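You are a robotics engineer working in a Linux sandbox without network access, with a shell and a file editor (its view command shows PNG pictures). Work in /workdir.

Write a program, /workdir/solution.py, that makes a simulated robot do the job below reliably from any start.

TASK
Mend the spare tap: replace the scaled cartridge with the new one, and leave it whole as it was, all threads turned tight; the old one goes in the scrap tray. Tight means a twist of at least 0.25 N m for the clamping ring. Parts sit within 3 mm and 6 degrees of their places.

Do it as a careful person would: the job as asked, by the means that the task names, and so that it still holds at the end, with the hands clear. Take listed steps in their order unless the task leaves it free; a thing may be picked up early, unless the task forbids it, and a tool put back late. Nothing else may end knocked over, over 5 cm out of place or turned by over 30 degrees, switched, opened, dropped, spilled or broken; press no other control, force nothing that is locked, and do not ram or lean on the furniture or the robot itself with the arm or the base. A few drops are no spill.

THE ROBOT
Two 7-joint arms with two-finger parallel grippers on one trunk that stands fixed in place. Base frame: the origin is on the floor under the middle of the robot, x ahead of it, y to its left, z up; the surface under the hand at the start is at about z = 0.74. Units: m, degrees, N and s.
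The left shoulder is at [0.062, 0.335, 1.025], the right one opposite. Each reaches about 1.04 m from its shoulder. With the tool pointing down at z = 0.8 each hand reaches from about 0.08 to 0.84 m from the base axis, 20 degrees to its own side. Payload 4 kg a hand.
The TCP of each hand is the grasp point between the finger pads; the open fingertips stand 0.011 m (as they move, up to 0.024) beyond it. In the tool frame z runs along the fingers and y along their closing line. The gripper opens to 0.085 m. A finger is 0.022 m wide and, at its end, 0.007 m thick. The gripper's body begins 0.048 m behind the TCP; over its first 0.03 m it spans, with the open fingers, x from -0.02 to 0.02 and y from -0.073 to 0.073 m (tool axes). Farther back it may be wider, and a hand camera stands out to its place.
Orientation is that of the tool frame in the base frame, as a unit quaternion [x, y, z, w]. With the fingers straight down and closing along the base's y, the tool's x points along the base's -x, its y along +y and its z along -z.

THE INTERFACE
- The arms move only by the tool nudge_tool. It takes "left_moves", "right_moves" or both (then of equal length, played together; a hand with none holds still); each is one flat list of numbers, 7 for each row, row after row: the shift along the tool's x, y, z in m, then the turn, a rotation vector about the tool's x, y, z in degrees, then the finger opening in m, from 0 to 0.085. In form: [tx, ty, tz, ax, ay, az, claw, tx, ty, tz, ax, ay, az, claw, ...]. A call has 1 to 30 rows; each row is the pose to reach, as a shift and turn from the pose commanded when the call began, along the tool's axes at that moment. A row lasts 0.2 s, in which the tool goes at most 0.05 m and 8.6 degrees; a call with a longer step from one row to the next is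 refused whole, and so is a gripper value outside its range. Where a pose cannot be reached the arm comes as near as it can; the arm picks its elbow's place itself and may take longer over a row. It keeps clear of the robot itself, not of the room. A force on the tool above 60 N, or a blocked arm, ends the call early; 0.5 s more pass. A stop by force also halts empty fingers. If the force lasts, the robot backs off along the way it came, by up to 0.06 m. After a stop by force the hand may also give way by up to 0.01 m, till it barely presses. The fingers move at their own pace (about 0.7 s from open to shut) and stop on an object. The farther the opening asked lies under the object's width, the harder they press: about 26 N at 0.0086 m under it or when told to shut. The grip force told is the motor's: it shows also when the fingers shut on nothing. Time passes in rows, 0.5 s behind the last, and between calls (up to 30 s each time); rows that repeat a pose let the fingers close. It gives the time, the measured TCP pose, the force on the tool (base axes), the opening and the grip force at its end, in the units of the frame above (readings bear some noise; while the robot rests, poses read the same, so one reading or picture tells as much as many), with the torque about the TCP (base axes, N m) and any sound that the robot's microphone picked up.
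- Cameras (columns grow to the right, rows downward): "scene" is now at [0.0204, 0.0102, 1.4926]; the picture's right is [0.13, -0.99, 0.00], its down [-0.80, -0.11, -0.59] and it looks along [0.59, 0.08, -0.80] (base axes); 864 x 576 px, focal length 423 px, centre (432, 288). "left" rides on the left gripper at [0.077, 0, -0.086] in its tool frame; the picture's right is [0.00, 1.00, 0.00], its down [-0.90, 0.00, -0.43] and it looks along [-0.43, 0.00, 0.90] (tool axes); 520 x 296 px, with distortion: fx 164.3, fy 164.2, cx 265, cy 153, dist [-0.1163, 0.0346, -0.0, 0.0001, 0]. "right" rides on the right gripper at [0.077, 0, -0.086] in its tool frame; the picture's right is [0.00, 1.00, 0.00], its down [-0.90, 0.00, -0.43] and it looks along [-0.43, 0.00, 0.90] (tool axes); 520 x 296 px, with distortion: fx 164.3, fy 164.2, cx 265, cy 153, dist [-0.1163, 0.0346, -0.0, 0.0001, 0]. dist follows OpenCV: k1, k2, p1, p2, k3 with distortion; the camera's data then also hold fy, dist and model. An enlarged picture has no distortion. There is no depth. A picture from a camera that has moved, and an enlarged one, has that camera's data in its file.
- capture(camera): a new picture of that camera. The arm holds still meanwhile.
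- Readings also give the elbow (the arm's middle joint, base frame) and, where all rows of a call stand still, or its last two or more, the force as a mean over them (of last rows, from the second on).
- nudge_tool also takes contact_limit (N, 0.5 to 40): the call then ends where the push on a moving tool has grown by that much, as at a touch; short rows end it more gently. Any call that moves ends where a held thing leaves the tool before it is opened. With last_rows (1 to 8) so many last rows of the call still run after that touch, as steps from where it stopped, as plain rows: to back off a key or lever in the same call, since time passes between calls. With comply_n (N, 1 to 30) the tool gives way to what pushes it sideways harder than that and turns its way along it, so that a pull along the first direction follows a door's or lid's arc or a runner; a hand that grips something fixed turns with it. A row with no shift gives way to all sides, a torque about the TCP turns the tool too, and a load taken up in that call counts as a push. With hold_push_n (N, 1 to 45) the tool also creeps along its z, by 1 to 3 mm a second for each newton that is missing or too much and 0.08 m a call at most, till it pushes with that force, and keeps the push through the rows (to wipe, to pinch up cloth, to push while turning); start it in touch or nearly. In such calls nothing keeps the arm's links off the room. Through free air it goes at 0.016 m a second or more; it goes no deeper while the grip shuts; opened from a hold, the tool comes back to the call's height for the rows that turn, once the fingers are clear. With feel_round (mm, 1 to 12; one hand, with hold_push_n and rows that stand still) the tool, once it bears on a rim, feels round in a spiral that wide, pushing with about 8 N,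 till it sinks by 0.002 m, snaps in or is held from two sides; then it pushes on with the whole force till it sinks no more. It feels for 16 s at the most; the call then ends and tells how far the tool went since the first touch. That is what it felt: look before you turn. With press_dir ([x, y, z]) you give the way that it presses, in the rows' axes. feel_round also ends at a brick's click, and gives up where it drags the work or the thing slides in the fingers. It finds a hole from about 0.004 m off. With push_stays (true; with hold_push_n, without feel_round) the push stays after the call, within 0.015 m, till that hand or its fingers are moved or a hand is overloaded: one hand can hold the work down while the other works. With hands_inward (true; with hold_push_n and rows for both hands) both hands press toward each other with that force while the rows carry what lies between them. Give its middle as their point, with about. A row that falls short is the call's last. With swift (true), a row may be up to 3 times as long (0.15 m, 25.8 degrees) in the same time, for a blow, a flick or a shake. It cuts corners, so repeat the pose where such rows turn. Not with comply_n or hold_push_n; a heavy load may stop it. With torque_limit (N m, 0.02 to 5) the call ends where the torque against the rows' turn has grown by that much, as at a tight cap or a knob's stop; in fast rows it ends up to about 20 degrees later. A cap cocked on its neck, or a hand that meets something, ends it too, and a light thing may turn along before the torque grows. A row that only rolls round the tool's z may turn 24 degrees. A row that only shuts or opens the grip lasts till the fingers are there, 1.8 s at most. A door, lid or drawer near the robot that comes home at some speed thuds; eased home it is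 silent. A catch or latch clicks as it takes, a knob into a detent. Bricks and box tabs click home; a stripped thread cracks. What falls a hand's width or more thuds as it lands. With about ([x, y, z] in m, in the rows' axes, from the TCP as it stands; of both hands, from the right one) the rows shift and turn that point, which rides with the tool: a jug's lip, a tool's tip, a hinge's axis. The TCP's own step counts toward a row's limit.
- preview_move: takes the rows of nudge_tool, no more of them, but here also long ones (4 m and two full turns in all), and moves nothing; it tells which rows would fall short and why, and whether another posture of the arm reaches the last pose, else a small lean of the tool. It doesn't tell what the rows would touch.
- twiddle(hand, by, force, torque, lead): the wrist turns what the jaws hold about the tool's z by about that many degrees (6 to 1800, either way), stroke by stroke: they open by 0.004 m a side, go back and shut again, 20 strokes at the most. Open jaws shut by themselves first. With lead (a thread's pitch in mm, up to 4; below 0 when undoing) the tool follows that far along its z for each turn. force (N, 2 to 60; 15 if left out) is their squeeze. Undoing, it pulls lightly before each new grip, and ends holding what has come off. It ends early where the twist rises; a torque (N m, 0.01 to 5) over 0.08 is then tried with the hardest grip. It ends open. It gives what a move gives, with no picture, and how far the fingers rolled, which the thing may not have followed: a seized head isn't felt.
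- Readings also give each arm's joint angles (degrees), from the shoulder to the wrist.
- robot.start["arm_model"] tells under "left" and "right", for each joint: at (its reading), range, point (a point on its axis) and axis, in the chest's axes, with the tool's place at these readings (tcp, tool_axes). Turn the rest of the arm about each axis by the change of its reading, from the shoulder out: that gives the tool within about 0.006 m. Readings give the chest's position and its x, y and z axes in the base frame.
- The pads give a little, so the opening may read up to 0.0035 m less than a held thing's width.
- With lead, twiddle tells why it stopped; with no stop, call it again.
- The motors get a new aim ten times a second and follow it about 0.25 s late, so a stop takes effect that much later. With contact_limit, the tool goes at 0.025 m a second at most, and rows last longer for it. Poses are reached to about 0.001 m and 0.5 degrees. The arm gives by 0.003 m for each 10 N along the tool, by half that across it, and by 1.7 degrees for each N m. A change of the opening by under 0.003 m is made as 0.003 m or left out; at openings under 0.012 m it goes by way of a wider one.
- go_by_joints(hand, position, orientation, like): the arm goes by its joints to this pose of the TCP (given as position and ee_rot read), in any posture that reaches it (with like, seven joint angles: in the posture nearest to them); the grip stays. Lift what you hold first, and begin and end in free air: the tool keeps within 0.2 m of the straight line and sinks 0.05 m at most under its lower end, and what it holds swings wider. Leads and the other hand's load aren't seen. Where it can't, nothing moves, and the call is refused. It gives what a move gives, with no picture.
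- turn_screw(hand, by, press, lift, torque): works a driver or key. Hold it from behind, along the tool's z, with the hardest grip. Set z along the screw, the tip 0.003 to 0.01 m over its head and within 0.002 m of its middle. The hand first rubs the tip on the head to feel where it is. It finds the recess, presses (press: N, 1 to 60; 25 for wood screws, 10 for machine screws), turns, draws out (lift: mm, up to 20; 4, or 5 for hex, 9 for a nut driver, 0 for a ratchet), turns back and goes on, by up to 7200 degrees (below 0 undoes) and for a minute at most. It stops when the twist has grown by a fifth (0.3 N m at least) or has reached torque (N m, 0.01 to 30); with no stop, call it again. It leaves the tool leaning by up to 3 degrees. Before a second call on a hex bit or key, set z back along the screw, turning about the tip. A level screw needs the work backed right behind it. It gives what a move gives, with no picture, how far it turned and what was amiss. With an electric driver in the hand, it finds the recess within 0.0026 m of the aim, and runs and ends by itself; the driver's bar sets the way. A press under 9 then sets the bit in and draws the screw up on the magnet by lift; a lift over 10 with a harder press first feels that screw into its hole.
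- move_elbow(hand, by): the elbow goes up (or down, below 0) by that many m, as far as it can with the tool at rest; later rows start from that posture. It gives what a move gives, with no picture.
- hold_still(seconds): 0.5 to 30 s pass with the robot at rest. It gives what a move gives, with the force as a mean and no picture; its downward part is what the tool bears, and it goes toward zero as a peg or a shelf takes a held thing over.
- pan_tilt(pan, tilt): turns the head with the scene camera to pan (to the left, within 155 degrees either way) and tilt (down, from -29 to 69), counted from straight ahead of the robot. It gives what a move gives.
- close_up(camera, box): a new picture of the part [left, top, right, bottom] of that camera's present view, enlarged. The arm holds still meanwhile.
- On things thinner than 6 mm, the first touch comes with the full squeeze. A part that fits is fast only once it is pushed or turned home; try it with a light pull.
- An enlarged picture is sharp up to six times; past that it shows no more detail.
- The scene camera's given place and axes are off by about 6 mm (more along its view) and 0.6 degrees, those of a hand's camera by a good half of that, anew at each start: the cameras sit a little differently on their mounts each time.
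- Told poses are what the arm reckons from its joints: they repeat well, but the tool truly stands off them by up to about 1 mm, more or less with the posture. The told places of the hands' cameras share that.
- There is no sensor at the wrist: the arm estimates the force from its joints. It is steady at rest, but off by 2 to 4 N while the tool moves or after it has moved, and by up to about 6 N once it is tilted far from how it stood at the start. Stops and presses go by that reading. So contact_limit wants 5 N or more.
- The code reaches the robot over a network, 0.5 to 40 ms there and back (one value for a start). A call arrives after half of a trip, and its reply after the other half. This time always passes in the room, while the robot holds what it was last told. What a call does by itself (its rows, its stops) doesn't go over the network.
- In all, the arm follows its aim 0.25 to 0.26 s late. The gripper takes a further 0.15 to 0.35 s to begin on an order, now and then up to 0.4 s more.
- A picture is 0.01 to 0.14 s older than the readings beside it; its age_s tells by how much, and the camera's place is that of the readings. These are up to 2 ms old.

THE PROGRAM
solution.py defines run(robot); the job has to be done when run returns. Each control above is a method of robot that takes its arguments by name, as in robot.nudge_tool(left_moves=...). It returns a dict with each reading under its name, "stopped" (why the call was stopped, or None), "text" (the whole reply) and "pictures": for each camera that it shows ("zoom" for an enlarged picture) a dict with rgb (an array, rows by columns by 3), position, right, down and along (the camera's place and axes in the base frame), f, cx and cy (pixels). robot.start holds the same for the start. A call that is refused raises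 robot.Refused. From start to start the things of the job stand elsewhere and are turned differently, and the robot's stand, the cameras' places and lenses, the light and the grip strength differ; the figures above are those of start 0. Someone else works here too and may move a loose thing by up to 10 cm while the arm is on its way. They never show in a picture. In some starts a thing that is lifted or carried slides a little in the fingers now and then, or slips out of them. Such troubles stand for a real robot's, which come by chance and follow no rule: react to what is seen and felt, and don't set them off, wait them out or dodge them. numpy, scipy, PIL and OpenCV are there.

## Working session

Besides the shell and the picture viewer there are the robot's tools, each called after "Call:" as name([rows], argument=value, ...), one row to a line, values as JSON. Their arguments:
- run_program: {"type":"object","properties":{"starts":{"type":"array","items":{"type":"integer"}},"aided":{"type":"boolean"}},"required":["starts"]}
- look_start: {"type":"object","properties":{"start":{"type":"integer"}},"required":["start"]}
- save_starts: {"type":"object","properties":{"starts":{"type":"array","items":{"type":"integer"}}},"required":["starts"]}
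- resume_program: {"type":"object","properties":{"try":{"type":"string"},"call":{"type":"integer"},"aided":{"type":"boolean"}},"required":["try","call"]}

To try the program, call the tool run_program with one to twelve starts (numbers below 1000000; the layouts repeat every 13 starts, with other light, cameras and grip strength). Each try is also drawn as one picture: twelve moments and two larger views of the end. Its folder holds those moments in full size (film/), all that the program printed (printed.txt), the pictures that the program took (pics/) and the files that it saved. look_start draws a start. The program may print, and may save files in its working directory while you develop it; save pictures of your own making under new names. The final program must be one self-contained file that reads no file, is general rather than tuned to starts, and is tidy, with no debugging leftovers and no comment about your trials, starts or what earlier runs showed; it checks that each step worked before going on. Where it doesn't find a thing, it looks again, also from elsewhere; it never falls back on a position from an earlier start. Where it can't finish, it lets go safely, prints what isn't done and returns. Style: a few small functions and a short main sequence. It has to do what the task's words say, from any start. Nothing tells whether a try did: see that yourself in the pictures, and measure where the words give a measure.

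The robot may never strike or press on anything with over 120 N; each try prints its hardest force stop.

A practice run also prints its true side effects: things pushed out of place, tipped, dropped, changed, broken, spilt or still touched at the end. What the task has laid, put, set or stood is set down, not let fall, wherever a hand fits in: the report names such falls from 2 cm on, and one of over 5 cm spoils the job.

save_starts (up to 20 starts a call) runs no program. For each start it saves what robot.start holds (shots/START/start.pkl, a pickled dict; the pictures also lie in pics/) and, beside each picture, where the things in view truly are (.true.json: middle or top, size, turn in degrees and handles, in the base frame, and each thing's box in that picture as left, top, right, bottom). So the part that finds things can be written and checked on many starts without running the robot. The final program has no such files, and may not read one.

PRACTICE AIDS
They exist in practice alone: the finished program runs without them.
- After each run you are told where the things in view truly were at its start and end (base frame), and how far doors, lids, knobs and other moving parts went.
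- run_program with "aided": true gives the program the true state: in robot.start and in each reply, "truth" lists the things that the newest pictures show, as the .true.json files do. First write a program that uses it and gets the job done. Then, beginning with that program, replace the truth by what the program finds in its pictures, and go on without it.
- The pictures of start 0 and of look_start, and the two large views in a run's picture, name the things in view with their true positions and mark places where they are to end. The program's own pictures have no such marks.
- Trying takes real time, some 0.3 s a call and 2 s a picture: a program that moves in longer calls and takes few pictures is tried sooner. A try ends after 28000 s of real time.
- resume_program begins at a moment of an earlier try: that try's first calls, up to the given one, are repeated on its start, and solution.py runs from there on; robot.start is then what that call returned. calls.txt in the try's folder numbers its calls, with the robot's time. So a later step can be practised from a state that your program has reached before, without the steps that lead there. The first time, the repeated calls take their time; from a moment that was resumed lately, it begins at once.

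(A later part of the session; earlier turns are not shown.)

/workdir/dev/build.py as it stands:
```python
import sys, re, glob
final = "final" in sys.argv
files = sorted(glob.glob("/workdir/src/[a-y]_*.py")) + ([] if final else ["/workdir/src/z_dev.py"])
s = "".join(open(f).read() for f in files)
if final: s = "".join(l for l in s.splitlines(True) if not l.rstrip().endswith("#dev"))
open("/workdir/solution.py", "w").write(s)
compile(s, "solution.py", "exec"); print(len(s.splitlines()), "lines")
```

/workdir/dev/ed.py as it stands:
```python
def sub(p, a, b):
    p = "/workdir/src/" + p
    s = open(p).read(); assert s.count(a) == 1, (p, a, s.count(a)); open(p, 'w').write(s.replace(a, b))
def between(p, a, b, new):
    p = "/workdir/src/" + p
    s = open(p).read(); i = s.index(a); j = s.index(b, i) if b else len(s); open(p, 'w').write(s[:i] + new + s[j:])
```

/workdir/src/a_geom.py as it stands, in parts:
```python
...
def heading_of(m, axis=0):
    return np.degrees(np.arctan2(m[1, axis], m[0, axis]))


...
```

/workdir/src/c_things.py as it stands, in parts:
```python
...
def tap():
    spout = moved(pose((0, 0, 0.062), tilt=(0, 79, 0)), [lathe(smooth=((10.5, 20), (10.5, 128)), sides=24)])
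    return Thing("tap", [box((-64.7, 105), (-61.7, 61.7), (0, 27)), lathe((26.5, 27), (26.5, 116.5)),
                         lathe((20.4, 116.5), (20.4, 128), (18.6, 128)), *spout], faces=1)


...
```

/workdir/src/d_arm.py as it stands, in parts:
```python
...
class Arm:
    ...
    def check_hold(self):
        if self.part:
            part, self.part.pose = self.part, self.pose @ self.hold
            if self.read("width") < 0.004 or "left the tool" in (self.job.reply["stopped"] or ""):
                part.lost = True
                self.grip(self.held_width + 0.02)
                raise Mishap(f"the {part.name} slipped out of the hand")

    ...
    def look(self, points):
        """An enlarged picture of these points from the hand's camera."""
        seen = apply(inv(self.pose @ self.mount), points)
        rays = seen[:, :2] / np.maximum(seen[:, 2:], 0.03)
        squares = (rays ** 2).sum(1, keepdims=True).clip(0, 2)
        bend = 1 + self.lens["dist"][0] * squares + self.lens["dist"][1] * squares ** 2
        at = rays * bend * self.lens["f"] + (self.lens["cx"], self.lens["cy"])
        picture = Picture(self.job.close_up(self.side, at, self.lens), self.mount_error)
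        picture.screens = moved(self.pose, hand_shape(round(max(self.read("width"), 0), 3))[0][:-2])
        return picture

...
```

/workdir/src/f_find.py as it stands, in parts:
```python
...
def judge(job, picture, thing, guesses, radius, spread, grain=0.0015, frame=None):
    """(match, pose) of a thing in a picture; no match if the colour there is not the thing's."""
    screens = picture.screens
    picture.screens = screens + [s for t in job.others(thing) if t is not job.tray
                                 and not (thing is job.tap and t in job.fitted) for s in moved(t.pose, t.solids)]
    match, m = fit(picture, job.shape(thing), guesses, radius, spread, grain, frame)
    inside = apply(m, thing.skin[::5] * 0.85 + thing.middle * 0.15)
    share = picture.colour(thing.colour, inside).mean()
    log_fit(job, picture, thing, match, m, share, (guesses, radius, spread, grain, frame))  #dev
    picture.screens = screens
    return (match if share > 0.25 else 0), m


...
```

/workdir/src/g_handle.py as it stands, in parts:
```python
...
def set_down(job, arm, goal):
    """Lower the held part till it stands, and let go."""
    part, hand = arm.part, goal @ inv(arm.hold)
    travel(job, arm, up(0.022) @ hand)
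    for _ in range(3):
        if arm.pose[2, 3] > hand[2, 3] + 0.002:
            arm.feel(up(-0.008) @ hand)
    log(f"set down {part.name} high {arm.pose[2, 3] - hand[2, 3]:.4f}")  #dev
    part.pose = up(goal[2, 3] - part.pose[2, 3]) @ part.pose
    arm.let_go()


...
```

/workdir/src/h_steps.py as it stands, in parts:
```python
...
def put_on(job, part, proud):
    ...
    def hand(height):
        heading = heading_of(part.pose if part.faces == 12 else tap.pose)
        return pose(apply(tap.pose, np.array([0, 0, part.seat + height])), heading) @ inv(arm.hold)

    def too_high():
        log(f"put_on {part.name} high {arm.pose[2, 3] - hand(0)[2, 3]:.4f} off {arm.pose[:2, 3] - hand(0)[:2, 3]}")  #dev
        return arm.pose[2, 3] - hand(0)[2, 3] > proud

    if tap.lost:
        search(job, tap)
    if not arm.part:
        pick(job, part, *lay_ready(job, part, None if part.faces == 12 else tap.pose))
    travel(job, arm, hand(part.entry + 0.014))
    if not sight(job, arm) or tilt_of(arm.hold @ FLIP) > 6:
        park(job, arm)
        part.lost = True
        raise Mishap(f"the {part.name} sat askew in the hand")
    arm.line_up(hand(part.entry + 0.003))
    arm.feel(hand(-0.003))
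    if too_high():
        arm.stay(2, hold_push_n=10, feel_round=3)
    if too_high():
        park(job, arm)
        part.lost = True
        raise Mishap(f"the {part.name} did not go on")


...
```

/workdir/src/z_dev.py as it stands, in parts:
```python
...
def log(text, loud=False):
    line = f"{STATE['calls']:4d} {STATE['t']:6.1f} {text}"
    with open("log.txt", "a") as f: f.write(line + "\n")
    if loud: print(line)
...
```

View /tmp/m.png

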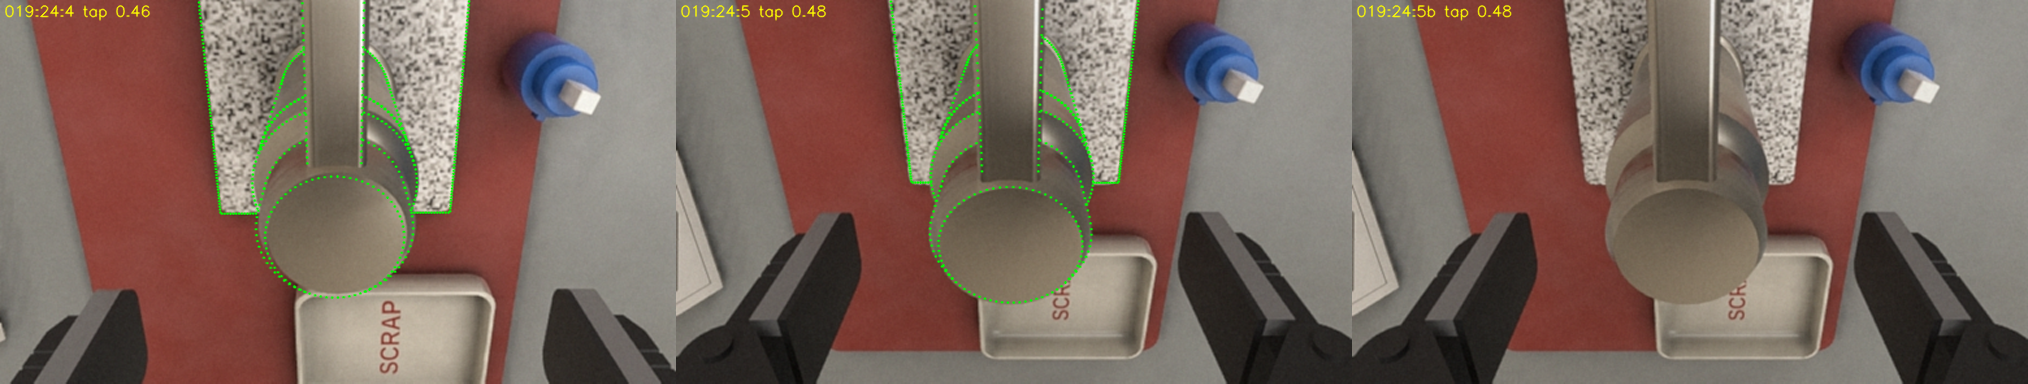

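```bash
cd /workdir && for s in 15 18 19 21 22 23 24; do echo == $s; grep -E "idle|tight |press |put_on|lever off|LUG|hold_push|set down" runs/019_start$s/log.txt | sed 's/p=.*F=/F=/; s/Tz.*q56=[-0-9,]*//' | cut -c12-120 | uniq | tr '\n' ';' | sed 's/  */ /g; s/set down/sd/g; s/high//g; s/hold_push_n/hp/g'; echo; done
```

```text
== 15
 LUG [0.94, 0.0, 0.0, 0.0] heading -7.0 TRUE 83.0-90; sd lever  -0.0003; sd shroud  -0.0003; sd clamping ring  -0.0016; sd scaled cartridge  -0.0001; put_on new cartridge  -0.0008 off [-0.0004 -0.0001]; put_on clamping ring  0.0032 off [-0.0005 -0.0002]; idle -0.08 grip 27.8; tight True ring z 0.0001; put_on shroud  0.0012 off [ 0.0001 -0.0004]; press shroud  0.0010 snapped False; r F=[-6.6, -3.8, 34.5] {'hp': 33} ['heard: snap']; put_on lever  -0.0002 off [ 0.0002 -0.0003]; press lever  0.0015 snapped False; r F=[-8.8, -8.6, 31.8] {'hp': 33} ['heard: snap']; lever off [-0. -0. 0.] 1.2;
== 18
 LUG [0.32, 0.0, 0.0, 0.0] heading -129.2 TRUE -40.0-90; sd new cartridge  0.0002; sd lever  -0.0002; sd shroud  -0.0003; sd clamping ring  0.0034; sd scaled cartridge  0.0002; put_on new cartridge  -0.0003 off [0.0006 0.0006]; put_on clamping ring  0.0043 off [0.0003 0.0001]; idle 0.12 grip 24.8; tight True ring z 0.0001; put_on shroud  0.0015 off [-0.0001 0. ]; press shroud  0.0008 snapped False; l F=[-11.2, 2.1, 32.6] {'hp': 33} ['heard: snap']; put_on lever  0.0010 off [-0. -0.0001]; press lever  0.0015 snapped False; l F=[-9.2, 4.3, 32.4] {'hp': 33} ['heard: snap']; lever off [0. 0.0001 0. ] 0.0;
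== 19
 LUG [0.87, 0.0, 0.0, 0.0] heading -98.7 TRUE -9.0-90; sd lever  0.0029; sd shroud  0.0007; sd clamping ring  -0.0008; sd scaled cartridge  -0.0002; put_on new cartridge  -0.0003 off [-0.0003 -0.0003]; put_on clamping ring  0.0042 off [-0.0001 -0.0004]; idle 0.01 grip 29.7; tight True ring z 0.0001; put_on shroud  0.0008 off [ 0. -0.0002]; press shroud  0.0002 snapped False; r F=[-5.3, -5.7, 32.2] {'hp': 33} ['heard: snap']; put_on lever  0.0008 off [ 0.0003 -0. ]; press lever  0.0011 snapped False; r F=[-8.2, -5.7, 32.4] {'hp': 33} ['heard: snap']; lever off [0.0002 0.0001 0. ] 0.3;
== 21
 LUG [0.91, 0.0, 0.0, 0.0] heading -177.4 TRUE -87.0-90; sd new cartridge  0.0001; sd lever  0.0006; sd shroud  -0.0002; sd clamping ring  -0.0009; sd scaled cartridge  -0.0000; put_on new cartridge  0.0009 off [-0.0003 0.0006]; put_on clamping ring  0.0037 off [-0. 0.0004]; idle 0.13 grip 25.9; tight True ring z 0.0001; put_on shroud  0.0012 off [0.0004 0.0001]; press shroud  0.0009 snapped False; l F=[-7.4, 4.4, 29.9] {'hp': 33} ['heard: snap']; put_on lever  0.0006 off [ 0.0003 -0.0003]; press lever  0.0011 snapped False; l F=[-5.0, 5.6, 32.0] {'hp': 33} ['heard: snap']; lever off [ 0. -0. 0.] 0.1;
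== 22
 LUG [1.0, 0.0, 0.0, 0.0] heading -101.4 TRUE -12.0-90; sd lever  0.0000; sd shroud  0.0004; sd clamping ring  -0.0006; sd scaled cartridge  0.0000; put_on new cartridge  -0.0027 off [-0.0004 0.0004]; put_on clamping ring  0.0042 off [-0.0003 0.0003]; idle 0.21 grip 32.6; tight True ring z 0.0001; put_on shroud  0.0010 off [-0.0001 -0.0003]; press shroud  0.0005 snapped False; l F=[-5.2, 2.3, 31.9] {'hp': 33} ['heard: snap']; put_on lever  0.0011 off [0. 0.0002]; press lever  0.0012 snapped False; l F=[-10.3, 2.5, 32.3] {'hp': 33} ['heard: snap']; lever off [-0.0002 0.0001 0. ] 0.3;
== 23
 LUG [0.94, 0.0, 0.0, 0.0] heading -124.1 TRUE -35.0-90; sd lever  -0.0001; sd shroud  0.0001; sd clamping ring  -0.0006; sd scaled cartridge  0.0001; put_on new cartridge  -0.0003 off [0.0005 0.0005]; put_on clamping ring  0.0032 off [0.0007 0.0003]; idle -0.05 grip 44.6; tight True ring z 0.0001; put_on shroud  0.0008 off [-0.0002 -0.0002]; press shroud  0.0010 snapped False; l F=[-4.7, 2.1, 32.5] {'hp': 33} ['heard: snap']; put_on lever  0.0005 off [-0. 0.0001]; press lever  0.0012 snapped False; l F=[-8.0, 2.0, 32.7] {'hp': 33} ['heard: snap']; lever off [ 0. -0.0001 0. ] 0.1;
== 24
 LUG [0.83, 0.0, 0.0, 0.0] heading 73.3 TRUE 162.0-90; sd lever  -0.0004; sd shroud  0.0000; sd clamping ring  -0.0006; sd scaled cartridge  -0.0002; put_on new cartridge  -0.0005 off [-0.0004 0.0005]; put_on clamping ring  0.0027 off [-0.0005 0.0007]; idle 0.15 grip 28.8; tight True ring z 0.0002; put_on shroud  -0.0004 off [-0.0003 0.0003]; press shroud  0.0005 snapped False; l F=[-7.6, 6.7, 32.7] {'hp': 33} ['heard: snap']; put_on lever  0.0000 off [ 0.0002 -0.0005]; press lever  0.0012 snapped False; l F=[-8.7, 6.9, 32.4] {'hp': 33} ['heard: snap']; lever off [-0.0002 -0.0001 0. ] 0.3;
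```

```bash
cd /workdir && grep -n "STEP screw_on" -A48 runs/019_start24/log.txt | grep -v TRUTH | cut -c1-215 | sed 's/ tilt=0\.[0-9]//; s/q56=[-0-9,]*//; s/^[0-9]*-//'
```

```text
160: 114  213.6 STEP screw_on clamping ring real 317
 115  217.8    l p=[0.4607 0.1325 0.8028] h=-88.1 err=[-0.3  0.1 -0.6] F=[0.3, 0.3, 1.1] Tz=0.22 w=0.068 wr=53   
 116  217.8 FIT 27 clamping ring match=0.58 col=0.65 p=[0.4604 0.1312 0.7403] h=61.6 TRUE [0.461, 0.133, 0.747] yaw 23.0 tilt 0 err=[-0.6 -1.8  0.8]
 116  217.8 FIT 28 clamping ring match=0.64 col=0.64 p=[0.4604 0.1317 0.7393] h=61.4 TRUE [0.461, 0.133, 0.747] yaw 23.0 tilt 0 err=[-0.6 -1.2 -0.2]
 117  218.9    l p=[0.46   0.1308 0.7885] h=-88.1 err=[-0.4 -0.4  0.1] F=[0.1, -0.6, 1.0] Tz=0.24 w=0.068 wr=52   
 118  220.8    l p=[0.4607 0.1318 0.7636] h=-88.5 err=[0.3 0.6 0.2] F=[1.8, 0.0, -0.7] Tz=0.22 w=0.068 wr=52  {'contact_limit': 8} 
 119  222.6    l p=[0.4608 0.1315 0.7639] h=-88.5 err= F=[0.9, 0.7, 1.4] Tz=0.02 w=0.0473 wr=52   
 120  224.5    l p=[0.5193 0.092  0.8405] h=-88.5 err=[-123.9   82.7 -110.4] F=[1.0, -1.1, 0.6] Tz=-0.04 w=0.0196 wr=53   ['stopped in row 7 (left hand): the held thing left the tool; the comma
 121  226.2    l p=[0.5192 0.092  0.8404] h=-88.5 err= F=[0.7, -1.1, 0.8] Tz=-0.04 w=0.0669 wr=53   
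 121  226.2 MISHAP the clamping ring slipped out of the hand
 122  229.0    l p=[0.5164 0.1678 0.9703] h=-87.7 err=[ 0.5 -0.5  0. ] F=[2.4, 0.3, 0.2] Tz=0.03 w=0.0669 wr=62   
 123  229.0 FIT 29 clamping ring match=0.87 col=0.25 p=[0.4706 0.111  0.7403] h=1.4 TRUE [0.47, 0.112, 0.747] yaw 27.0 tilt 0 err=[ 0.6 -1.   0.8]
 123  229.0 FIT 30 clamping ring match=0.88 col=0.24 p=[0.47   0.1111 0.74  ] h=1.4 tilt=3.1 TRUE [0.47, 0.112, 0.747] yaw 27.0 tilt 0 err=[ 0.4 -0.9  0.5]
 123  229.0 FIT 31 clamping ring match=0.00 col=0.00 p=[0.6372 0.0031 0.8663] h=-89.7 TRUE [0.47, 0.112, 0.747] yaw 27.0 tilt 0 err=[ 167.2 -108.9  126.8]
 124  231.5    l p=[0.5421 0.2578 0.9697] h=-76.0 err=[-0.7  0.6 -0.6] F=[1.4, -0.1, 1.1] Tz=0.03 w=0.0669 wr=64   
 125  231.5 FIT 32 clamping ring match=0.73 col=0.52 p=[0.4711 0.1125 0.7403] h=0.7 TRUE [0.47, 0.112, 0.747] yaw 27.0 tilt 0 err=[1.1 0.5 0.8]
 125  231.5 FIT 33 clamping ring match=0.73 col=0.52 p=[0.4705 0.1121 0.7389] h=1.5 tilt=1.0 TRUE [0.47, 0.112, 0.747] yaw 27.0 tilt 0 err=[ 0.6  0.1 -0.6]
 126  235.8    l p=[0.47   0.1192 0.8186] h=-87.9 err=[-0.8  0.1  0.8] F=[1.9, 0.3, -1.3] Tz=0.17 w=0.0669 wr=51   
 127  235.8 FIT 34 clamping ring match=0.65 col=0.68 p=[0.4699 0.1103 0.7403] h=1.7 TRUE [0.47, 0.112, 0.747] yaw 27.0 tilt 0 err=[-0.1 -1.7  0.8]
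 127  235.8 FIT 35 clamping ring match=0.65 col=0.68 p=[0.4699 0.1103 0.7401] h=2.3 TRUE [0.47, 0.112, 0.747] yaw 27.0 tilt 0 err=[-0.1 -1.6  0.6]
 128  237.7    l p=[0.4699 0.1105 0.8026] h=-88.4 err=[ 0.   0.2 -0.8] F=[0.6, 1.4, -0.7] Tz=0.08 w=0.0669 wr=50   
 129  237.7 FIT 36 clamping ring match=0.62 col=0.67 p=[0.4695 0.1103 0.7403] h=2.3 TRUE [0.47, 0.112, 0.747] yaw 27.0 tilt 0 err=[-0.5 -1.7  0.8]
 129  237.7 FIT 37 clamping ring match=0.67 col=0.67 p=[0.4695 0.1106 0.7396] h=2.8 TRUE [0.47, 0.112, 0.747] yaw 27.0 tilt 0 err=[-0.5 -1.3  0.1]
 130  238.7    l p=[0.47   0.1101 0.7882] h=-87.9 err=[ 0.5 -0.2 -0.2] F=[0.8, 1.4, -0.1] Tz=0.11 w=0.0669 wr=49   
 131  240.7    l p=[0.4696 0.1102 0.7641] h=-87.6 err=[ 0.1 -0.1  0.7] F=[-0.5, 0.7, 0.2] Tz=0.25 w=0.0669 wr=48  {'contact_limit': 8} 
 132  242.5    l p=[0.4692 0.1102 0.7642] h=-87.6 err= F=[0.2, 2.1, -1.0] Tz=0.05 w=0.0473 wr=48   
 133  243.9    l p=[0.4934 0.097  0.8134] h=-87.6 err=[-149.8   87.9 -137.8] F=[-0.2, 2.0, -1.7] Tz=-0.06 w=0.0253 wr=51   ['stopped in row 5 (left hand): the held thing left the tool; the comm
 134  245.7    l p=[0.4937 0.0968 0.8134] h=-87.6 err= F=[0.2, 1.0, -0.4] Tz=-0.01 w=0.0664 wr=51   
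 134  245.7 MISHAP the clamping ring slipped out of the hand
 135  248.4    l p=[0.4912 0.1744 0.9709] h=-88.2 err=[0.1 0.8 0.6] F=[0.1, -0.6, -0.9] Tz=0.02 w=0.0664 wr=62   
 136  248.4 FIT 38 clamping ring match=0.88 col=0.35 p=[0.4567 0.1141 0.7403] h=-0.5 TRUE [0.456, 0.114, 0.747] yaw 24.0 tilt 0 err=[0.7 0.1 0.8]
 136  248.4 FIT 39 clamping ring match=0.88 col=0.35 p=[0.4564 0.1141 0.7398] h=-0.5 tilt=1.1 TRUE [0.456, 0.114, 0.747] yaw 24.0 tilt 0 err=[0.5 0.1 0.3]
 137  251.8    l p=[0.4561 0.1197 0.8173] h=-88.5 err=[-0.4 -1.  -0.5] F=[2.2, -0.6, -0.3] Tz=0.18 w=0.0664 wr=51   
 138  251.8 FIT 40 clamping ring match=0.61 col=0.67 p=[0.4565 0.1126 0.7403] h=1.0 TRUE [0.456, 0.114, 0.747] yaw 24.0 tilt 0 err=[ 0.5 -1.4  0.8]
 138  251.8 FIT 41 clamping ring match=0.66 col=0.67 p=[0.4565 0.1128 0.7396] h=1.4 TRUE [0.456, 0.114, 0.747] yaw 24.0 tilt 0 err=[ 0.5 -1.1  0.1]
 139  253.7    l p=[0.4562 0.1132 0.803 ] h=-89.1 err=[-0.3  0.6 -0.4] F=[3.4, 0.5, -0.2] Tz=0.07 w=0.0664 wr=50   
 140  253.7 FIT 42 clamping ring match=0.58 col=0.68 p=[0.456  0.1132 0.7403] h=1.7 TRUE [0.456, 0.114, 0.747] yaw 24.0 tilt 0 err=[-0.  -0.8  0.8]
 140  253.7 FIT 43 clamping ring match=0.66 col=0.68 p=[0.456  0.1137 0.7392] h=2.3 TRUE [0.456, 0.114, 0.747] yaw 24.0 tilt 0 err=[-0.1 -0.2 -0.3]
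 141  254.8    l p=[0.456  0.1129 0.7889] h=-88.1 err=[ 0.  -0.3  0.5] F=[2.0, 0.6, 1.0] Tz=0.05 w=0.0664 wr=49   
 142  256.7    l p=[0.456  0.1128 0.7633] h=-88.5 err=[ 0.  -0.4 -0.1] F=[0.1, -0.1, -0.2] Tz=0.04 w=0.0664 wr=48  {'contact_limit': 8} 
 143  258.6    l p=[0.4559 0.1129 0.7632] h=-88.5 err= F=[-0.1, 0.5, -1.1] Tz=0.07 w=0.0473 wr=48   
 144  262.6    l p=[0.6433 0.0088 0.9513] h=-88.5 err=[ 0.1 -0.   1.1] F=[0.0, 0.6, -0.9] Tz=0.16 w=0.0473 wr=57   
 145  262.6 FIT 44 clamping ring match=0.62 col=0.66 p=[0.6429 0.0097 0.9262] h=2.8 TRUE [0.643, 0.01, 0.936] yaw 24.0 tilt 0 err=[-0.1 -0.3 -2.3]
 145  262.6 HOLD clamping ring shift [-0.6  0.3  2.2] turn [-0.  -0.3 -1.1] now [-0.8  0.4 25.1]
 145  262.6 FIT 45 tap match=0.58 col=0.49 p=[0.6427 0.0087 0.7483] h=-89.5 TRUE [0.643, -0.024, 0.812] yaw 0.0 tilt 0 err=[-0.1 -0.3  0.3]
 146  263.9    l p=[0.6422 0.0091 0.9135] h=-88.6 err=[-0.8  1.2 -0.9] F=[0.3, -0.5, -2.4] Tz=0.23 w=0.0473 wr=56   
 147  264.7    l p=[0.6434 0.0079 0.9104] h=-88.5 err=[ 0.4 -0.   1. ] F=[1.7, 2.3, -0.6] Tz=0.21 w=0.0473 wr=56   
 148  265.4    l p=[0.6429 0.0074 0.9073] h=-88.5 err=[-0.1 -0.5  0.9] F=[0.9, 0.9, -1.3] Tz=0.05 w=0.0473 wr=56   
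```

```bash
cd /workdir/dev && python3 - <<'E'
from ed import *
sub("d_arm.py", '''        """An enlarged picture of these points from the hand's camera."""
''', '''        """An enlarged picture of these points from the hand's camera, once the arm has settled."""
        self.job.reply = self.job.robot.hold_still(seconds=0.5)
        self.check_hold()
''')
sub("f_find.py", "share > 0.25", "share > 0.15")
sub("h_steps.py", "heading_of(part.pose if part.faces == 12 else tap.pose)", "heading_of(part.pose if part is job.ring else tap.pose)")
sub("h_steps.py", "None if part.faces == 12 else tap.pose", "None if part is job.ring else tap.pose")
E
python3 build.py
```

```text
1316 lines
```

Call:
run_program(starts=[13,14,16,17,20,25,26,27,28,29,30,31], aided=true)

```text
start 13: the program ran to its end; ended at 410 s after 248 calls; force stops 0; side effects: none; picture: runs/020_start13/film.png
truly, at the start (base frame, m): new cartridge middle [0.471, -0.117, 0.757], turned 95.0 degrees; domed shroud middle [0.643, 0.06, 0.878], turned 0.0 degrees; mixer lever middle [0.643, 0.027, 0.905], turned 0.0 degrees; tap scrap top [0.608, 0.23, 0.752], turned -90.0 degrees
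truly, at the end (base frame, m): new cartridge middle [0.643, 0.059, 0.875], turned 0.0 degrees; domed shroud middle [0.642, 0.06, 0.878], turned 0.0 degrees; mixer lever middle [0.642, 0.027, 0.905], turned -1.0 degrees; scaled cartridge middle [0.61, 0.23, 0.787], turned 0.0 degrees; tap scrap top [0.607, 0.23, 0.752], turned -90.0 degrees; scrap tray middle [0.607, 0.23, 0.76], turned -90.0 degrees
The tap is mended.
 248  409.6 END real 618

start 14: the program ran to its end; ended at 417 s after 234 calls; force stops 0; side effects: none; picture: runs/020_start14/film.png
truly, at the start (base frame, m): new cartridge middle [0.416, 0.019, 0.756], turned -92.0 degrees; domed shroud middle [0.593, 0.06, 0.878], turned 0.0 degrees; mixer lever middle [0.593, 0.027, 0.905], turned 0.0 degrees; tap scrap top [0.558, 0.23, 0.752], turned -90.0 degrees; scrap tray middle [0.558, 0.23, 0.76], turned -90.0 degrees
truly, at the end (base frame, m): new cartridge middle [0.593, 0.059, 0.875], turned 0.0 degrees; clamping ring middle [0.594, 0.06, 0.874], turned -89.0 degrees; domed shroud middle [0.514, 0.097, 0.775], turned 93.0 degrees; mixer lever middle [0.431, -0.106, 0.753], turned 85.0 degrees; scaled cartridge middle [0.56, 0.228, 0.787], turned -1.0 degrees; tap scrap top [0.559, 0.23, 0.752], turned -90.0 degrees; scrap tray middle [0.559, 0.23, 0.76], turned -90.0 degrees
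Trying again: the lever slipped out of the hand.
  49   92.2 MISHAP the lever slipped out of the hand
Trying again: the shroud slipped out of the hand.
 221  388.6 MISHAP the shroud slipped out of the hand
Stopped: no hand can get at the shroud. Not done: press on the shroud; press on the lever; check the tap.
 234  417.2 END real 657

start 16: the program ran to its end; ended at 379 s after 225 calls; force stops 0; side effects: none; picture: runs/020_start16/film.png
truly, at the start (base frame, m): new cartridge middle [0.542, -0.283, 0.783], turned 144.0 degrees; domed shroud middle [0.643, -0.04, 0.878], turned 0.0 degrees; mixer lever middle [0.643, -0.073, 0.905], turned 0.0 degrees; tap scrap top [0.608, 0.13, 0.752], turned -90.0 degrees; spare tap middle [0.643, -0.073, 0.812], turned 0.0 degrees
truly, at the end (base frame, m): new cartridge middle [0.643, -0.041, 0.875], turned 1.0 degrees; domed shroud middle [0.643, -0.04, 0.878], turned 0.0 degrees; mixer lever middle [0.643, -0.073, 0.905], turned 0.0 degrees; scaled cartridge middle [0.602, 0.125, 0.787], turned 0.0 degrees; tap scrap top [0.608, 0.13, 0.752], turned -90.0 degrees
The tap is mended.
 225  379.3 END real 581

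start 17: the program ran to its end; ended at 422 s after 260 calls; force stops 0; side effects: none; picture: runs/020_start17/film.png
truly, at the start (base frame, m): new cartridge middle [0.402, -0.011, 0.759], turned 101.0 degrees; domed shroud middle [0.593, 0.06, 0.878], turned 0.0 degrees; mixer lever middle [0.593, 0.027, 0.905], turned 0.0 degrees; tap scrap top [0.558, 0.23, 0.752], turned -90.0 degrees; spare tap middle [0.593, 0.026, 0.812], turned 0.0 degrees; scrap tray middle [0.558, 0.23, 0.76], turned -90.0 degrees; red work board middle [0.613, 0.035, 0.744], turned -90.0 degrees
truly, at the end (base frame, m): new cartridge middle [0.603, 0.052, 0.875], turned -1.0 degrees; domed shroud middle [0.603, 0.053, 0.878], turned 1.0 degrees; mixer lever middle [0.602, 0.02, 0.905], turned -1.0 degrees; scaled cartridge middle [0.568, 0.224, 0.787], turned -1.0 degrees; tap scrap top [0.568, 0.224, 0.752], turned -90.0 degrees; scrap tray middle [0.568, 0.224, 0.76], turned -90.0 degrees
Trying again: the arm met something on its way.
  29   50.5 MISHAP the arm met something on its way
Trying again: the arm met something on its way.
  30   53.1 MISHAP the arm met something on its way
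The tap is mended.
 260  421.8 END real 643

start 20: the program ran to its end; ended at 346 s after 183 calls; force stops 0; side effects: none; picture: runs/020_start20/film.png
truly, at the start (base frame, m): new cartridge middle [0.543, -0.159, 0.783], turned 144.0 degrees; domed shroud middle [0.643, 0.01, 0.878], turned 0.0 degrees; mixer lever middle [0.643, -0.023, 0.905], turned 0.0 degrees; tap scrap top [0.608, 0.18, 0.752], turned -90.0 degrees
truly, at the end (base frame, m): new cartridge middle [0.543, -0.159, 0.783], turned 144.0 degrees; clamping ring middle [0.412, -0.139, 0.747], turned 55.0 degrees; domed shroud middle [0.46, 0.131, 0.753], turned 30.0 degrees; mixer lever middle [0.461, -0.023, 0.753], turned 0.0 degrees; scaled cartridge middle [0.613, 0.201, 0.775], turned -5.0 degrees; tap scrap top [0.608, 0.18, 0.752], turned -90.0 degrees; scrap tray middle [0.608, 0.18, 0.76], turned -90.0 degrees
Trying again: the scaled cartridge is not where it was.
 109  193.4 MISHAP the scaled cartridge is not where it was
Trying again: the scaled cartridge is not where it was.
 142  275.1 MISHAP the scaled cartridge is not where it was
Trying again: the scaled cartridge is not where it was.
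 155  294.8 MISHAP the scaled cartridge is not where it was
Trying again: the scaled cartridge is not where it was.
 164  310.6 MISHAP the scaled cartridge is not where it was
Trying again: the scaled cartridge is not where it was.
 173  325.9 MISHAP the scaled cartridge is not where it was
Trying again: the scaled cartridge is not where it was.
 182  341.0 MISHAP the scaled cartridge is not where it was
Stopped: it went wrong too often. Not done: put the scaled cartridge in the tray; put in the new cartridge; screw the ring tight; press on the shroud; press on the lever; check the tap.
 183  346.2 END real 484

start 25: the program ran to its end; ended at 451 s after 254 calls; force stops 0; side effects: none; picture: runs/020_start25/film.png
truly, at the start (base frame, m): new cartridge middle [0.512, -0.236, 0.757], turned -85.0 degrees; domed shroud middle [0.693, -0.09, 0.878], turned 0.0 degrees; mixer lever middle [0.693, -0.123, 0.905], turned 0.0 degrees; tap scrap top [0.658, 0.08, 0.752], turned -90.0 degrees
truly, at the end (base frame, m): new cartridge middle [0.694, -0.091, 0.875], turned 0.0 degrees; domed shroud middle [0.694, -0.09, 0.878], turned -1.0 degrees; mixer lever middle [0.693, -0.123, 0.905], turned -1.0 degrees; scaled cartridge middle [0.647, 0.072, 0.787], turned 0.0 degrees; tap scrap top [0.659, 0.081, 0.752], turned -90.0 degrees
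Trying again: the lever is not where it was.
 223  389.1 MISHAP the lever is not where it was
The tap is mended.
 254  450.8 END real 663

start 26: the program ran to its end; ended at 448 s after 264 calls; force stops 0; side effects: none; picture: runs/020_start26/film.png
truly, at the start (base frame, m): new cartridge middle [0.471, -0.118, 0.757], turned 95.0 degrees; domed shroud middle [0.643, 0.06, 0.878], turned 0.0 degrees; mixer lever middle [0.643, 0.027, 0.905], turned 0.0 degrees; tap scrap top [0.608, 0.23, 0.752], turned -90.0 degrees
truly, at the end (base frame, m): new cartridge middle [0.644, 0.058, 0.875], turned -1.0 degrees; domed shroud middle [0.644, 0.06, 0.878], turned 0.0 degrees; mixer lever middle [0.645, 0.027, 0.905], turned 1.0 degrees; scaled cartridge middle [0.609, 0.228, 0.787], turned -1.0 degrees; tap scrap top [0.609, 0.23, 0.752], turned -90.0 degrees; scrap tray middle [0.609, 0.23, 0.76], turned -90.0 degrees
The tap is mended.
 264  448.0 END real 679

start 27: the program ran to its end; ended at 429 s after 255 calls; force stops 0; side effects: none; picture: runs/020_start27/film.png
truly, at the start (base frame, m): new cartridge middle [0.416, 0.019, 0.756], turned -92.0 degrees; domed shroud middle [0.593, 0.06, 0.878], turned 0.0 degrees; mixer lever middle [0.593, 0.027, 0.905], turned 0.0 degrees; tap scrap top [0.558, 0.23, 0.752], turned -90.0 degrees; scrap tray middle [0.558, 0.23, 0.76], turned -90.0 degrees
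truly, at the end (base frame, m): new cartridge middle [0.594, 0.059, 0.875], turned 0.0 degrees; domed shroud middle [0.594, 0.06, 0.878], turned 1.0 degrees; mixer lever middle [0.594, 0.027, 0.905], turned 1.0 degrees; scaled cartridge middle [0.56, 0.228, 0.787], turned 0.0 degrees; tap scrap top [0.559, 0.23, 0.752], turned -90.0 degrees; scrap tray middle [0.559, 0.23, 0.76], turned -90.0 degrees
The tap is mended.
 255  429.3 END real 644

start 28: the program ran to its end; ended at 391 s after 239 calls; force stops 0; side effects: none; picture: runs/020_start28/film.png
truly, at the start (base frame, m): new cartridge middle [0.562, -0.29, 0.783], turned 83.0 degrees; domed shroud middle [0.643, -0.04, 0.878], turned 0.0 degrees; mixer lever middle [0.643, -0.073, 0.905], turned 0.0 degrees; tap scrap top [0.608, 0.13, 0.752], turned -90.0 degrees; scrap tray middle [0.608, 0.13, 0.76], turned -90.0 degrees; spare tap middle [0.643, -0.074, 0.812], turned 0.0 degrees
truly, at the end (base frame, m): new cartridge middle [0.644, -0.042, 0.875], turned 0.0 degrees; domed shroud middle [0.643, -0.04, 0.878], turned 0.0 degrees; mixer lever middle [0.643, -0.073, 0.905], turned 0.0 degrees; scaled cartridge middle [0.6, 0.127, 0.787], turned 0.0 degrees; tap scrap top [0.608, 0.13, 0.752], turned -90.0 degrees
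The tap is mended.
 239  391.1 END real 653

start 29: the program ran to its end; ended at 388 s after 239 calls; force stops 0; side effects: none; picture: runs/020_start29/film.png
truly, at the start (base frame, m): new cartridge middle [0.542, -0.283, 0.783], turned 144.0 degrees; domed shroud middle [0.643, -0.04, 0.878], turned 0.0 degrees; mixer lever middle [0.643, -0.073, 0.905], turned 0.0 degrees; tap scrap top [0.608, 0.13, 0.752], turned -90.0 degrees; spare tap middle [0.643, -0.073, 0.812], turned 0.0 degrees
truly, at the end (base frame, m): new cartridge middle [0.643, -0.042, 0.875], turned 0.0 degrees; domed shroud middle [0.643, -0.04, 0.878], turned -2.0 degrees; mixer lever middle [0.643, -0.073, 0.905], turned 0.0 degrees; scaled cartridge middle [0.601, 0.127, 0.787], turned 1.0 degrees; tap scrap top [0.608, 0.13, 0.752], turned -90.0 degrees
The tap is mended.
 239  388.0 END real 589

start 30: the program ran to its end; ended at 430 s after 261 calls; force stops 0; side effects: none; picture: runs/020_start30/film.png
truly, at the start (base frame, m): new cartridge middle [0.402, -0.011, 0.759], turned 101.0 degrees; domed shroud middle [0.593, 0.06, 0.878], turned 0.0 degrees; mixer lever middle [0.593, 0.027, 0.905], turned 0.0 degrees; tap scrap top [0.558, 0.23, 0.752], turned -90.0 degrees; scrap tray middle [0.558, 0.23, 0.76], turned -90.0 degrees
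truly, at the end (base frame, m): new cartridge middle [0.606, 0.051, 0.875], turned -1.0 degrees; domed shroud middle [0.606, 0.053, 0.878], turned 0.0 degrees; mixer lever middle [0.605, 0.02, 0.905], turned -2.0 degrees; scaled cartridge middle [0.572, 0.221, 0.787], turned -1.0 degrees; tap scrap top [0.571, 0.224, 0.752], turned -90.0 degrees; scrap tray middle [0.571, 0.224, 0.76], turned -90.0 degrees
Trying again: the arm met something on its way.
  29   51.1 MISHAP the arm met something on its way
Trying again: the arm met something on its way.
  30   53.2 MISHAP the arm met something on its way
Trying again: the arm met something on its way.
  31   55.3 MISHAP the arm met something on its way
The tap is mended.
 261  430.4 END real 701

start 31: the program ran to its end; ended at 409 s after 245 calls; force stops 0; side effects: none; picture: runs/020_start31/film.png
truly, at the start (base frame, m): new cartridge middle [0.556, -0.203, 0.783], turned -40.0 degrees; domed shroud middle [0.643, 0.06, 0.878], turned 0.0 degrees; mixer lever middle [0.643, 0.027, 0.905], turned 0.0 degrees; tap scrap top [0.608, 0.23, 0.752], turned -90.0 degrees
truly, at the end (base frame, m): new cartridge middle [0.642, 0.059, 0.875], turned 1.0 degrees; domed shroud middle [0.642, 0.06, 0.878], turned 0.0 degrees; mixer lever middle [0.643, 0.027, 0.905], turned 1.0 degrees; scaled cartridge middle [0.607, 0.228, 0.787], turned 1.0 degrees; tap scrap top [0.608, 0.23, 0.752], turned -90.0 degrees; scrap tray middle [0.608, 0.23, 0.76], turned -90.0 degrees
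The tap is mended.
 245  409.0 END real 654
```

```bash
cd /workdir && cat > dev/lg.sh <<'E'
#!/bin/bash
# lg.sh run start fromcall tocall
awk -v a=$3 -v b=$4 '$1>=a && $1<=b' /workdir/runs/$1_start$2/log.txt | grep -v TRUTH | sed 's/  */ /g; s/stopped in row/row/; s/the force on the tool changed by as much as wa/touch/; s/contact_limit/cl/; s/clamping //; s/ cartridge//' | cut -c1-${W:-200}
E
chmod +x dev/lg.sh; dev/lg.sh 020 17 1 36; grep -h PADS runs/020*/log.txt | cut -c18- | paste - - | head -12
```

```text
 1 4.2 l p=[0.3595 0.3299 1.0845] h=-59.7 tilt=0.3 err=[-0.5 -0.1 -0.5] F=[0.4, 0.8, -1.4] Tz=-0.03 w=0.0853 wr=50 q56=8,81 
 3 5.2 FIT 0 PADS left match=0.79 shift [ 0.57 -1.25 -8.2 ] turn [ 0.18 0.05 -0.01]
 4 9.7 r p=[ 0.3601 -0.3303 1.0848] h=60.3 tilt=0.3 err=[ 0.1 -0.3 -0.2] F=[0.0, 0.3, 0.9] Tz=-0.08 w=0.0853 wr=-61 q56=-0,81 
 6 10.7 FIT 1 PADS right match=0.81 shift [-1.29 -0.22 -6.29] turn [ 0.05 0.02 -0.09]
 8 10.7 FIT 2 tap match=0.54 col=1.00 p=[0.5858 0.0679 0.748 ] h=-89.6 tilt=0.0 
 8 10.7 FIT 3 scrap tray match=0.57 col=0.98 p=[0.5479 0.238 0.748 ] h=-89.9 tilt=0.0 TRUE [0.558, 0.23, 0.76] yaw -90.0 tilt 0 err=[-10.1 8. 0. ]
 8 10.7 STEP measure_tap real 18
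 9 19.8 l p=[0.5858 0.0679 0.9778] h=-86.5 tilt=0.2 err=[ 0. -0. 1.] F=[0.7, 1.4, -1.6] Tz=-0.03 w=0.0 wr=82 q56=-37,87 
 10 22.0 l p=[0.5858 0.0679 0.9779] h=-86.4 tilt=0.3 err=[0. 0. 0.] F=[-0.1, 1.1, -2.8] Tz=-0.03 w=0.0 wr=65 q56=-8,80 {'elbow': 1} ['left hand out of reach, approached as far as the arm can: row 1']
 12 23.0 FIT 4 tap match=0.48 col=0.67 p=[0.5946 0.0604 0.748 ] h=-89.5 tilt=0.0 TRUE [0.593, 0.026, 0.812] yaw 0.0 tilt 0 err=[1.8 1.4 0. ]
 13 24.1 l p=[0.5947 0.0599 0.9571] h=-86.9 tilt=0.3 err=[ 0.1 -0.5 0.3] F=[0.1, 0.7, -1.4] Tz=-0.08 w=0.0 wr=65 q56=-8,79 
 14 25.8 l p=[0.5941 0.0601 0.9426] h=-86.9 tilt=0.2 err=[-0.5 -0.3 15.8] F=[-0.2, 0.8, 0.3] Tz=0.21 w=0.0 wr=66 q56=-8,76 {'cl': 6} ['row 6 (left hand): touchs asked; the commanded p']
 14 25.8 rise 0.0008 tcp z 0.9426
 15 27.0 l p=[0.5942 0.0601 0.9428] h=-86.9 tilt=0.2 err= F=[0.0, 1.3, 0.2] Tz=0.1 w=0.0201 wr=66 q56=-8,76 
 16 27.9 l p=[0.5943 0.0603 0.9869] h=-86.9 tilt=0.2 err=[ 0.1 0.2 -0.9] F=[1.4, 1.3, -1.8] Tz=0.22 w=0.0201 wr=65 q56=-8,84 
 16 27.9 STEP lay_ready new real 34
 17 30.4 l p=[0.4353 0.065 0.9714] h=-103.3 tilt=0.2 err=[-0.3 -0.3 0.6] F=[-0.6, 2.1, -3.3] Tz=0.24 w=0.0201 wr=71 q56=-3,66 
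 19 31.4 FIT 5 new match=0.51 col=0.86 p=[ 0.4385 -0.0041 0.7582] h=11.1 tilt=90.0 TRUE [0.402, -0.011, 0.759] yaw 101.0 tilt 90 err=[2.9 3.5 0.7]
 19 31.4 FIT 6 new match=0.55 col=0.87 p=[ 0.4387 -0.0041 0.7584] h=130.3 tilt=91.4 TRUE [0.402, -0.011, 0.759] yaw 101.0 tilt 90 err=[3.1 3.3 0. ]
 20 35.5 l p=[0.4224 0.0639 0.8295] h=-105.0 tilt=0.3 err=[-0.7 1. -0.2] F=[-0.7, -0.6, -1.4] Tz=-0.06 w=0.0201 wr=73 q56=-5,43 
 22 36.5 FIT 7 new match=0.46 col=0.86 p=[ 0.4382 -0.0044 0.7582] h=10.8 tilt=90.0 TRUE [0.402, -0.011, 0.759] yaw 101.0 tilt 90 err=[2.5 3.3 0.7]
 22 36.5 FIT 8 new match=0.52 col=0.89 p=[ 0.4383 -0.0047 0.7569] h=-88.6 tilt=90.1 TRUE [0.402, -0.011, 0.759] yaw 101.0 tilt 90 err=[ 2.5 3.2 -0.7]
 23 40.6 l p=[ 0.4148 -0.0093 0.8124] h=-169.3 tilt=29.8 err=[-0.3 -0.5 -0.3] F=[0.5, 2.2, -2.6] Tz=-0.22 w=0.0549 wr=77 q56=36,25 
 25 41.6 FIT 9 new match=0.41 col=0.73 p=[ 0.4378 -0.0052 0.7582] h=11.0 tilt=90.0 TRUE [0.402, -0.011, 0.759] yaw 101.0 tilt 90 err=[2.2 2.3 0.7]
 25 41.6 FIT 10 new match=0.52 col=0.73 p=[ 0.439 -0.0051 0.7566] h=-19.0 tilt=89.2 TRUE [0.402, -0.011, 0.759] yaw 101.0 tilt 90 err=[ 3.4 2.5 -0.7]
 26 42.6 l p=[ 0.4155 -0.01 0.7924] h=-169.2 tilt=29.8 err=[ 0.7 -0.3 -0.3] F=[-0.9, 0.4, -2.1] Tz=-0.07 w=0.0549 wr=74 q56=37,22 
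 27 44.6 l p=[ 0.4146 -0.0094 0.7672] h=-168.9 tilt=30.1 err=[-0.2 0.3 -0.5] F=[0.6, 1.1, -1.1] Tz=-0.09 w=0.0549 wr=71 q56=38,17 {'cl': 8} 
 28 46.4 l p=[ 0.4145 -0.0094 0.7675] h=-168.9 tilt=30.1 err= F=[0.5, 1.0, -0.8] Tz=-0.1 w=0.0347 wr=71 q56=38,17 
 29 50.5 l p=[ 0.4233 -0.0161 0.8083] h=-141.2 tilt=60.1 err=[ 3.9 1.5 13.9] F=[-1.8, -2.0, -3.1] Tz=-0.04 w=0.0347 wr=124 q56=-12,73 ['the left wrist leant on something, up to 42 N', 'heard: pop', 'h
 29 50.5 MISHAP the arm met something on its way
 30 53.1 l p=[ 0.4178 -0.0175 0.8066] h=-140.9 tilt=59.8 err=[-1.6 0.1 12.2] F=[-3.1, 0.8, -2.0] Tz=0.31 w=0.0347 wr=123 q56=-12,72 ['the left wrist leant on something, up to 18 N', 'heard: snap', 'ha
 30 53.1 MISHAP the arm met something on its way
 31 54.6 l p=[ 0.4187 -0.017 0.7922] h=-139.7 tilt=60.5 err=[-0.7 0.6 -2.2] F=[-1.6, -0.8, -1.7] Tz=0.01 w=0.0347 wr=123 q56=-12,72 ['the left wrist leant on something, up to 34 N', 'hardest press of 
 32 56.3 l p=[ 0.4196 -0.0178 0.7965] h=-140.0 tilt=59.8 err=[0. 0. 0.] F=[-2.5, -0.9, -1.4] Tz=0.01 w=0.0347 wr=139 q56=-35,79 {'elbow': 1} ['left hand out of reach, approached as far as the arm can:
 33 59.0 l p=[ 0.4205 -0.0184 0.7636] h=-140.0 tilt=59.8 err=[ 1.1 -0.8 7.2] F=[-2.0, -0.3, 0.3] Tz=0.24 w=0.0347 wr=140 q56=-34,77 {'cl': 6} ['the left wrist leant on something, up to 54 N', 'hardest
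 33 59.0 set down new high -0.0008
 34 60.1 l p=[ 0.4201 -0.0178 0.7634] h=-140.0 tilt=59.8 err= F=[-1.9, -0.7, -0.2] Tz=0.15 w=0.0552 wr=141 q56=-34,77 ['hardest press of base, trunk or arm so far: 54 N', 'stops so far: 2']
 35 61.0 l p=[ 0.4197 -0.0174 0.8085] h=-139.8 tilt=59.8 err=[-0.4 0.4 0.1] F=[-2.0, -0.7, -0.2] Tz=0.19 w=0.0552 wr=138 q56=-34,79 ['hardest press of base, trunk or arm so far: 54 N', 'stops so far: 
 35 61.0 STEP take_off lever real 80
 36 65.0 l p=[0.5949 0.0595 0.9562] h=-89.8 tilt=0.2 err=[ 0.3 -0.9 -0.2] F=[-1.6, 1.6, -2.0] Tz=0.02 w=0.0639 wr=69 q56=-10,79 ['hardest press of base, trunk or arm so far: 54 N', 'stops so far: 2']
 PADS left match=0.73 shift [ 3.34  4.04 -5.32] turn [ 0.02  0.03 -0.09]	 PADS right match=0.76 shift [ 3.07 -1.36 -2.54] turn [ 0.1   0.04 -0.08]
 PADS left match=0.72 shift [1.82 3.76 3.38] turn [-0.03  0.06 -0.07]	 PADS right match=0.75 shift [-1.11  1.19 -1.71] turn [-0.11  0.05  0.04]
 PADS left match=0.71 shift [-0.68  2.89  4.31] turn [ 0.01 -0.   -0.06]	 PADS right match=0.75 shift [ 2.39  1.96 -0.42] turn [-0.07  0.07  0.09]
 PADS left match=0.79 shift [ 0.57 -1.25 -8.2 ] turn [ 0.18  0.05 -0.01]	 PADS right match=0.81 shift [-1.29 -0.22 -6.29] turn [ 0.05  0.02 -0.09]
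 PADS left match=0.76 shift [ 8.45 -0.41  0.16] turn [-0.04  0.07 -0.04]	 PADS right match=0.81 shift [ 3.34  0.88 -7.15] turn [ 0.23  0.02 -0.25]
 PADS left match=0.76 shift [ 5.23  1.23 -6.16] turn [-0.2   0.03  0.17]	 PADS right match=0.74 shift [-1.31  0.84 -3.15] turn [-0.01  0.04  0.07]
 PADS left match=0.73 shift [ 2.2  -1.36  0.54] turn [-0.03 -0.   -0.04]	 PADS right match=0.69 shift [-2.78 -0.36  6.63] turn [-0.16  0.03  0.11]
 PADS left match=0.77 shift [ 1.71 -0.49 -3.44] turn [ 0.05  0.09 -0.03]	 PADS right match=0.75 shift [ 0.61  1.29 -1.57] turn [-0.04  0.01  0.01]
 PADS left match=0.73 shift [-2.81 -0.79 -4.39] turn [-0.14  0.05  0.09]	 PADS right match=0.80 shift [ 5.65 -2.08 -3.69] turn [ 0.08  0.06 -0.03]
 PADS left match=0.78 shift [ 3.03 -1.75 -7.93] turn [-0.13  0.05  0.04]	 PADS right match=0.72 shift [-0.05  4.17  3.34] turn [ 0.01  0.04 -0.11]
 PADS left match=0.73 shift [ 4.12  1.17 -0.13] turn [-0.07  0.06  0.01]	 PADS right match=0.77 shift [1.03 0.49 2.48] turn [ 0.13 -0.   -0.22]
 PADS left match=0.76 shift [ 1.77  3.23 -3.04] turn [-0.02  0.03  0.  ]	 PADS right match=0.70 shift [-2.36  0.5   3.8 ] turn [ 0.1   0.08 -0.2 ]
```

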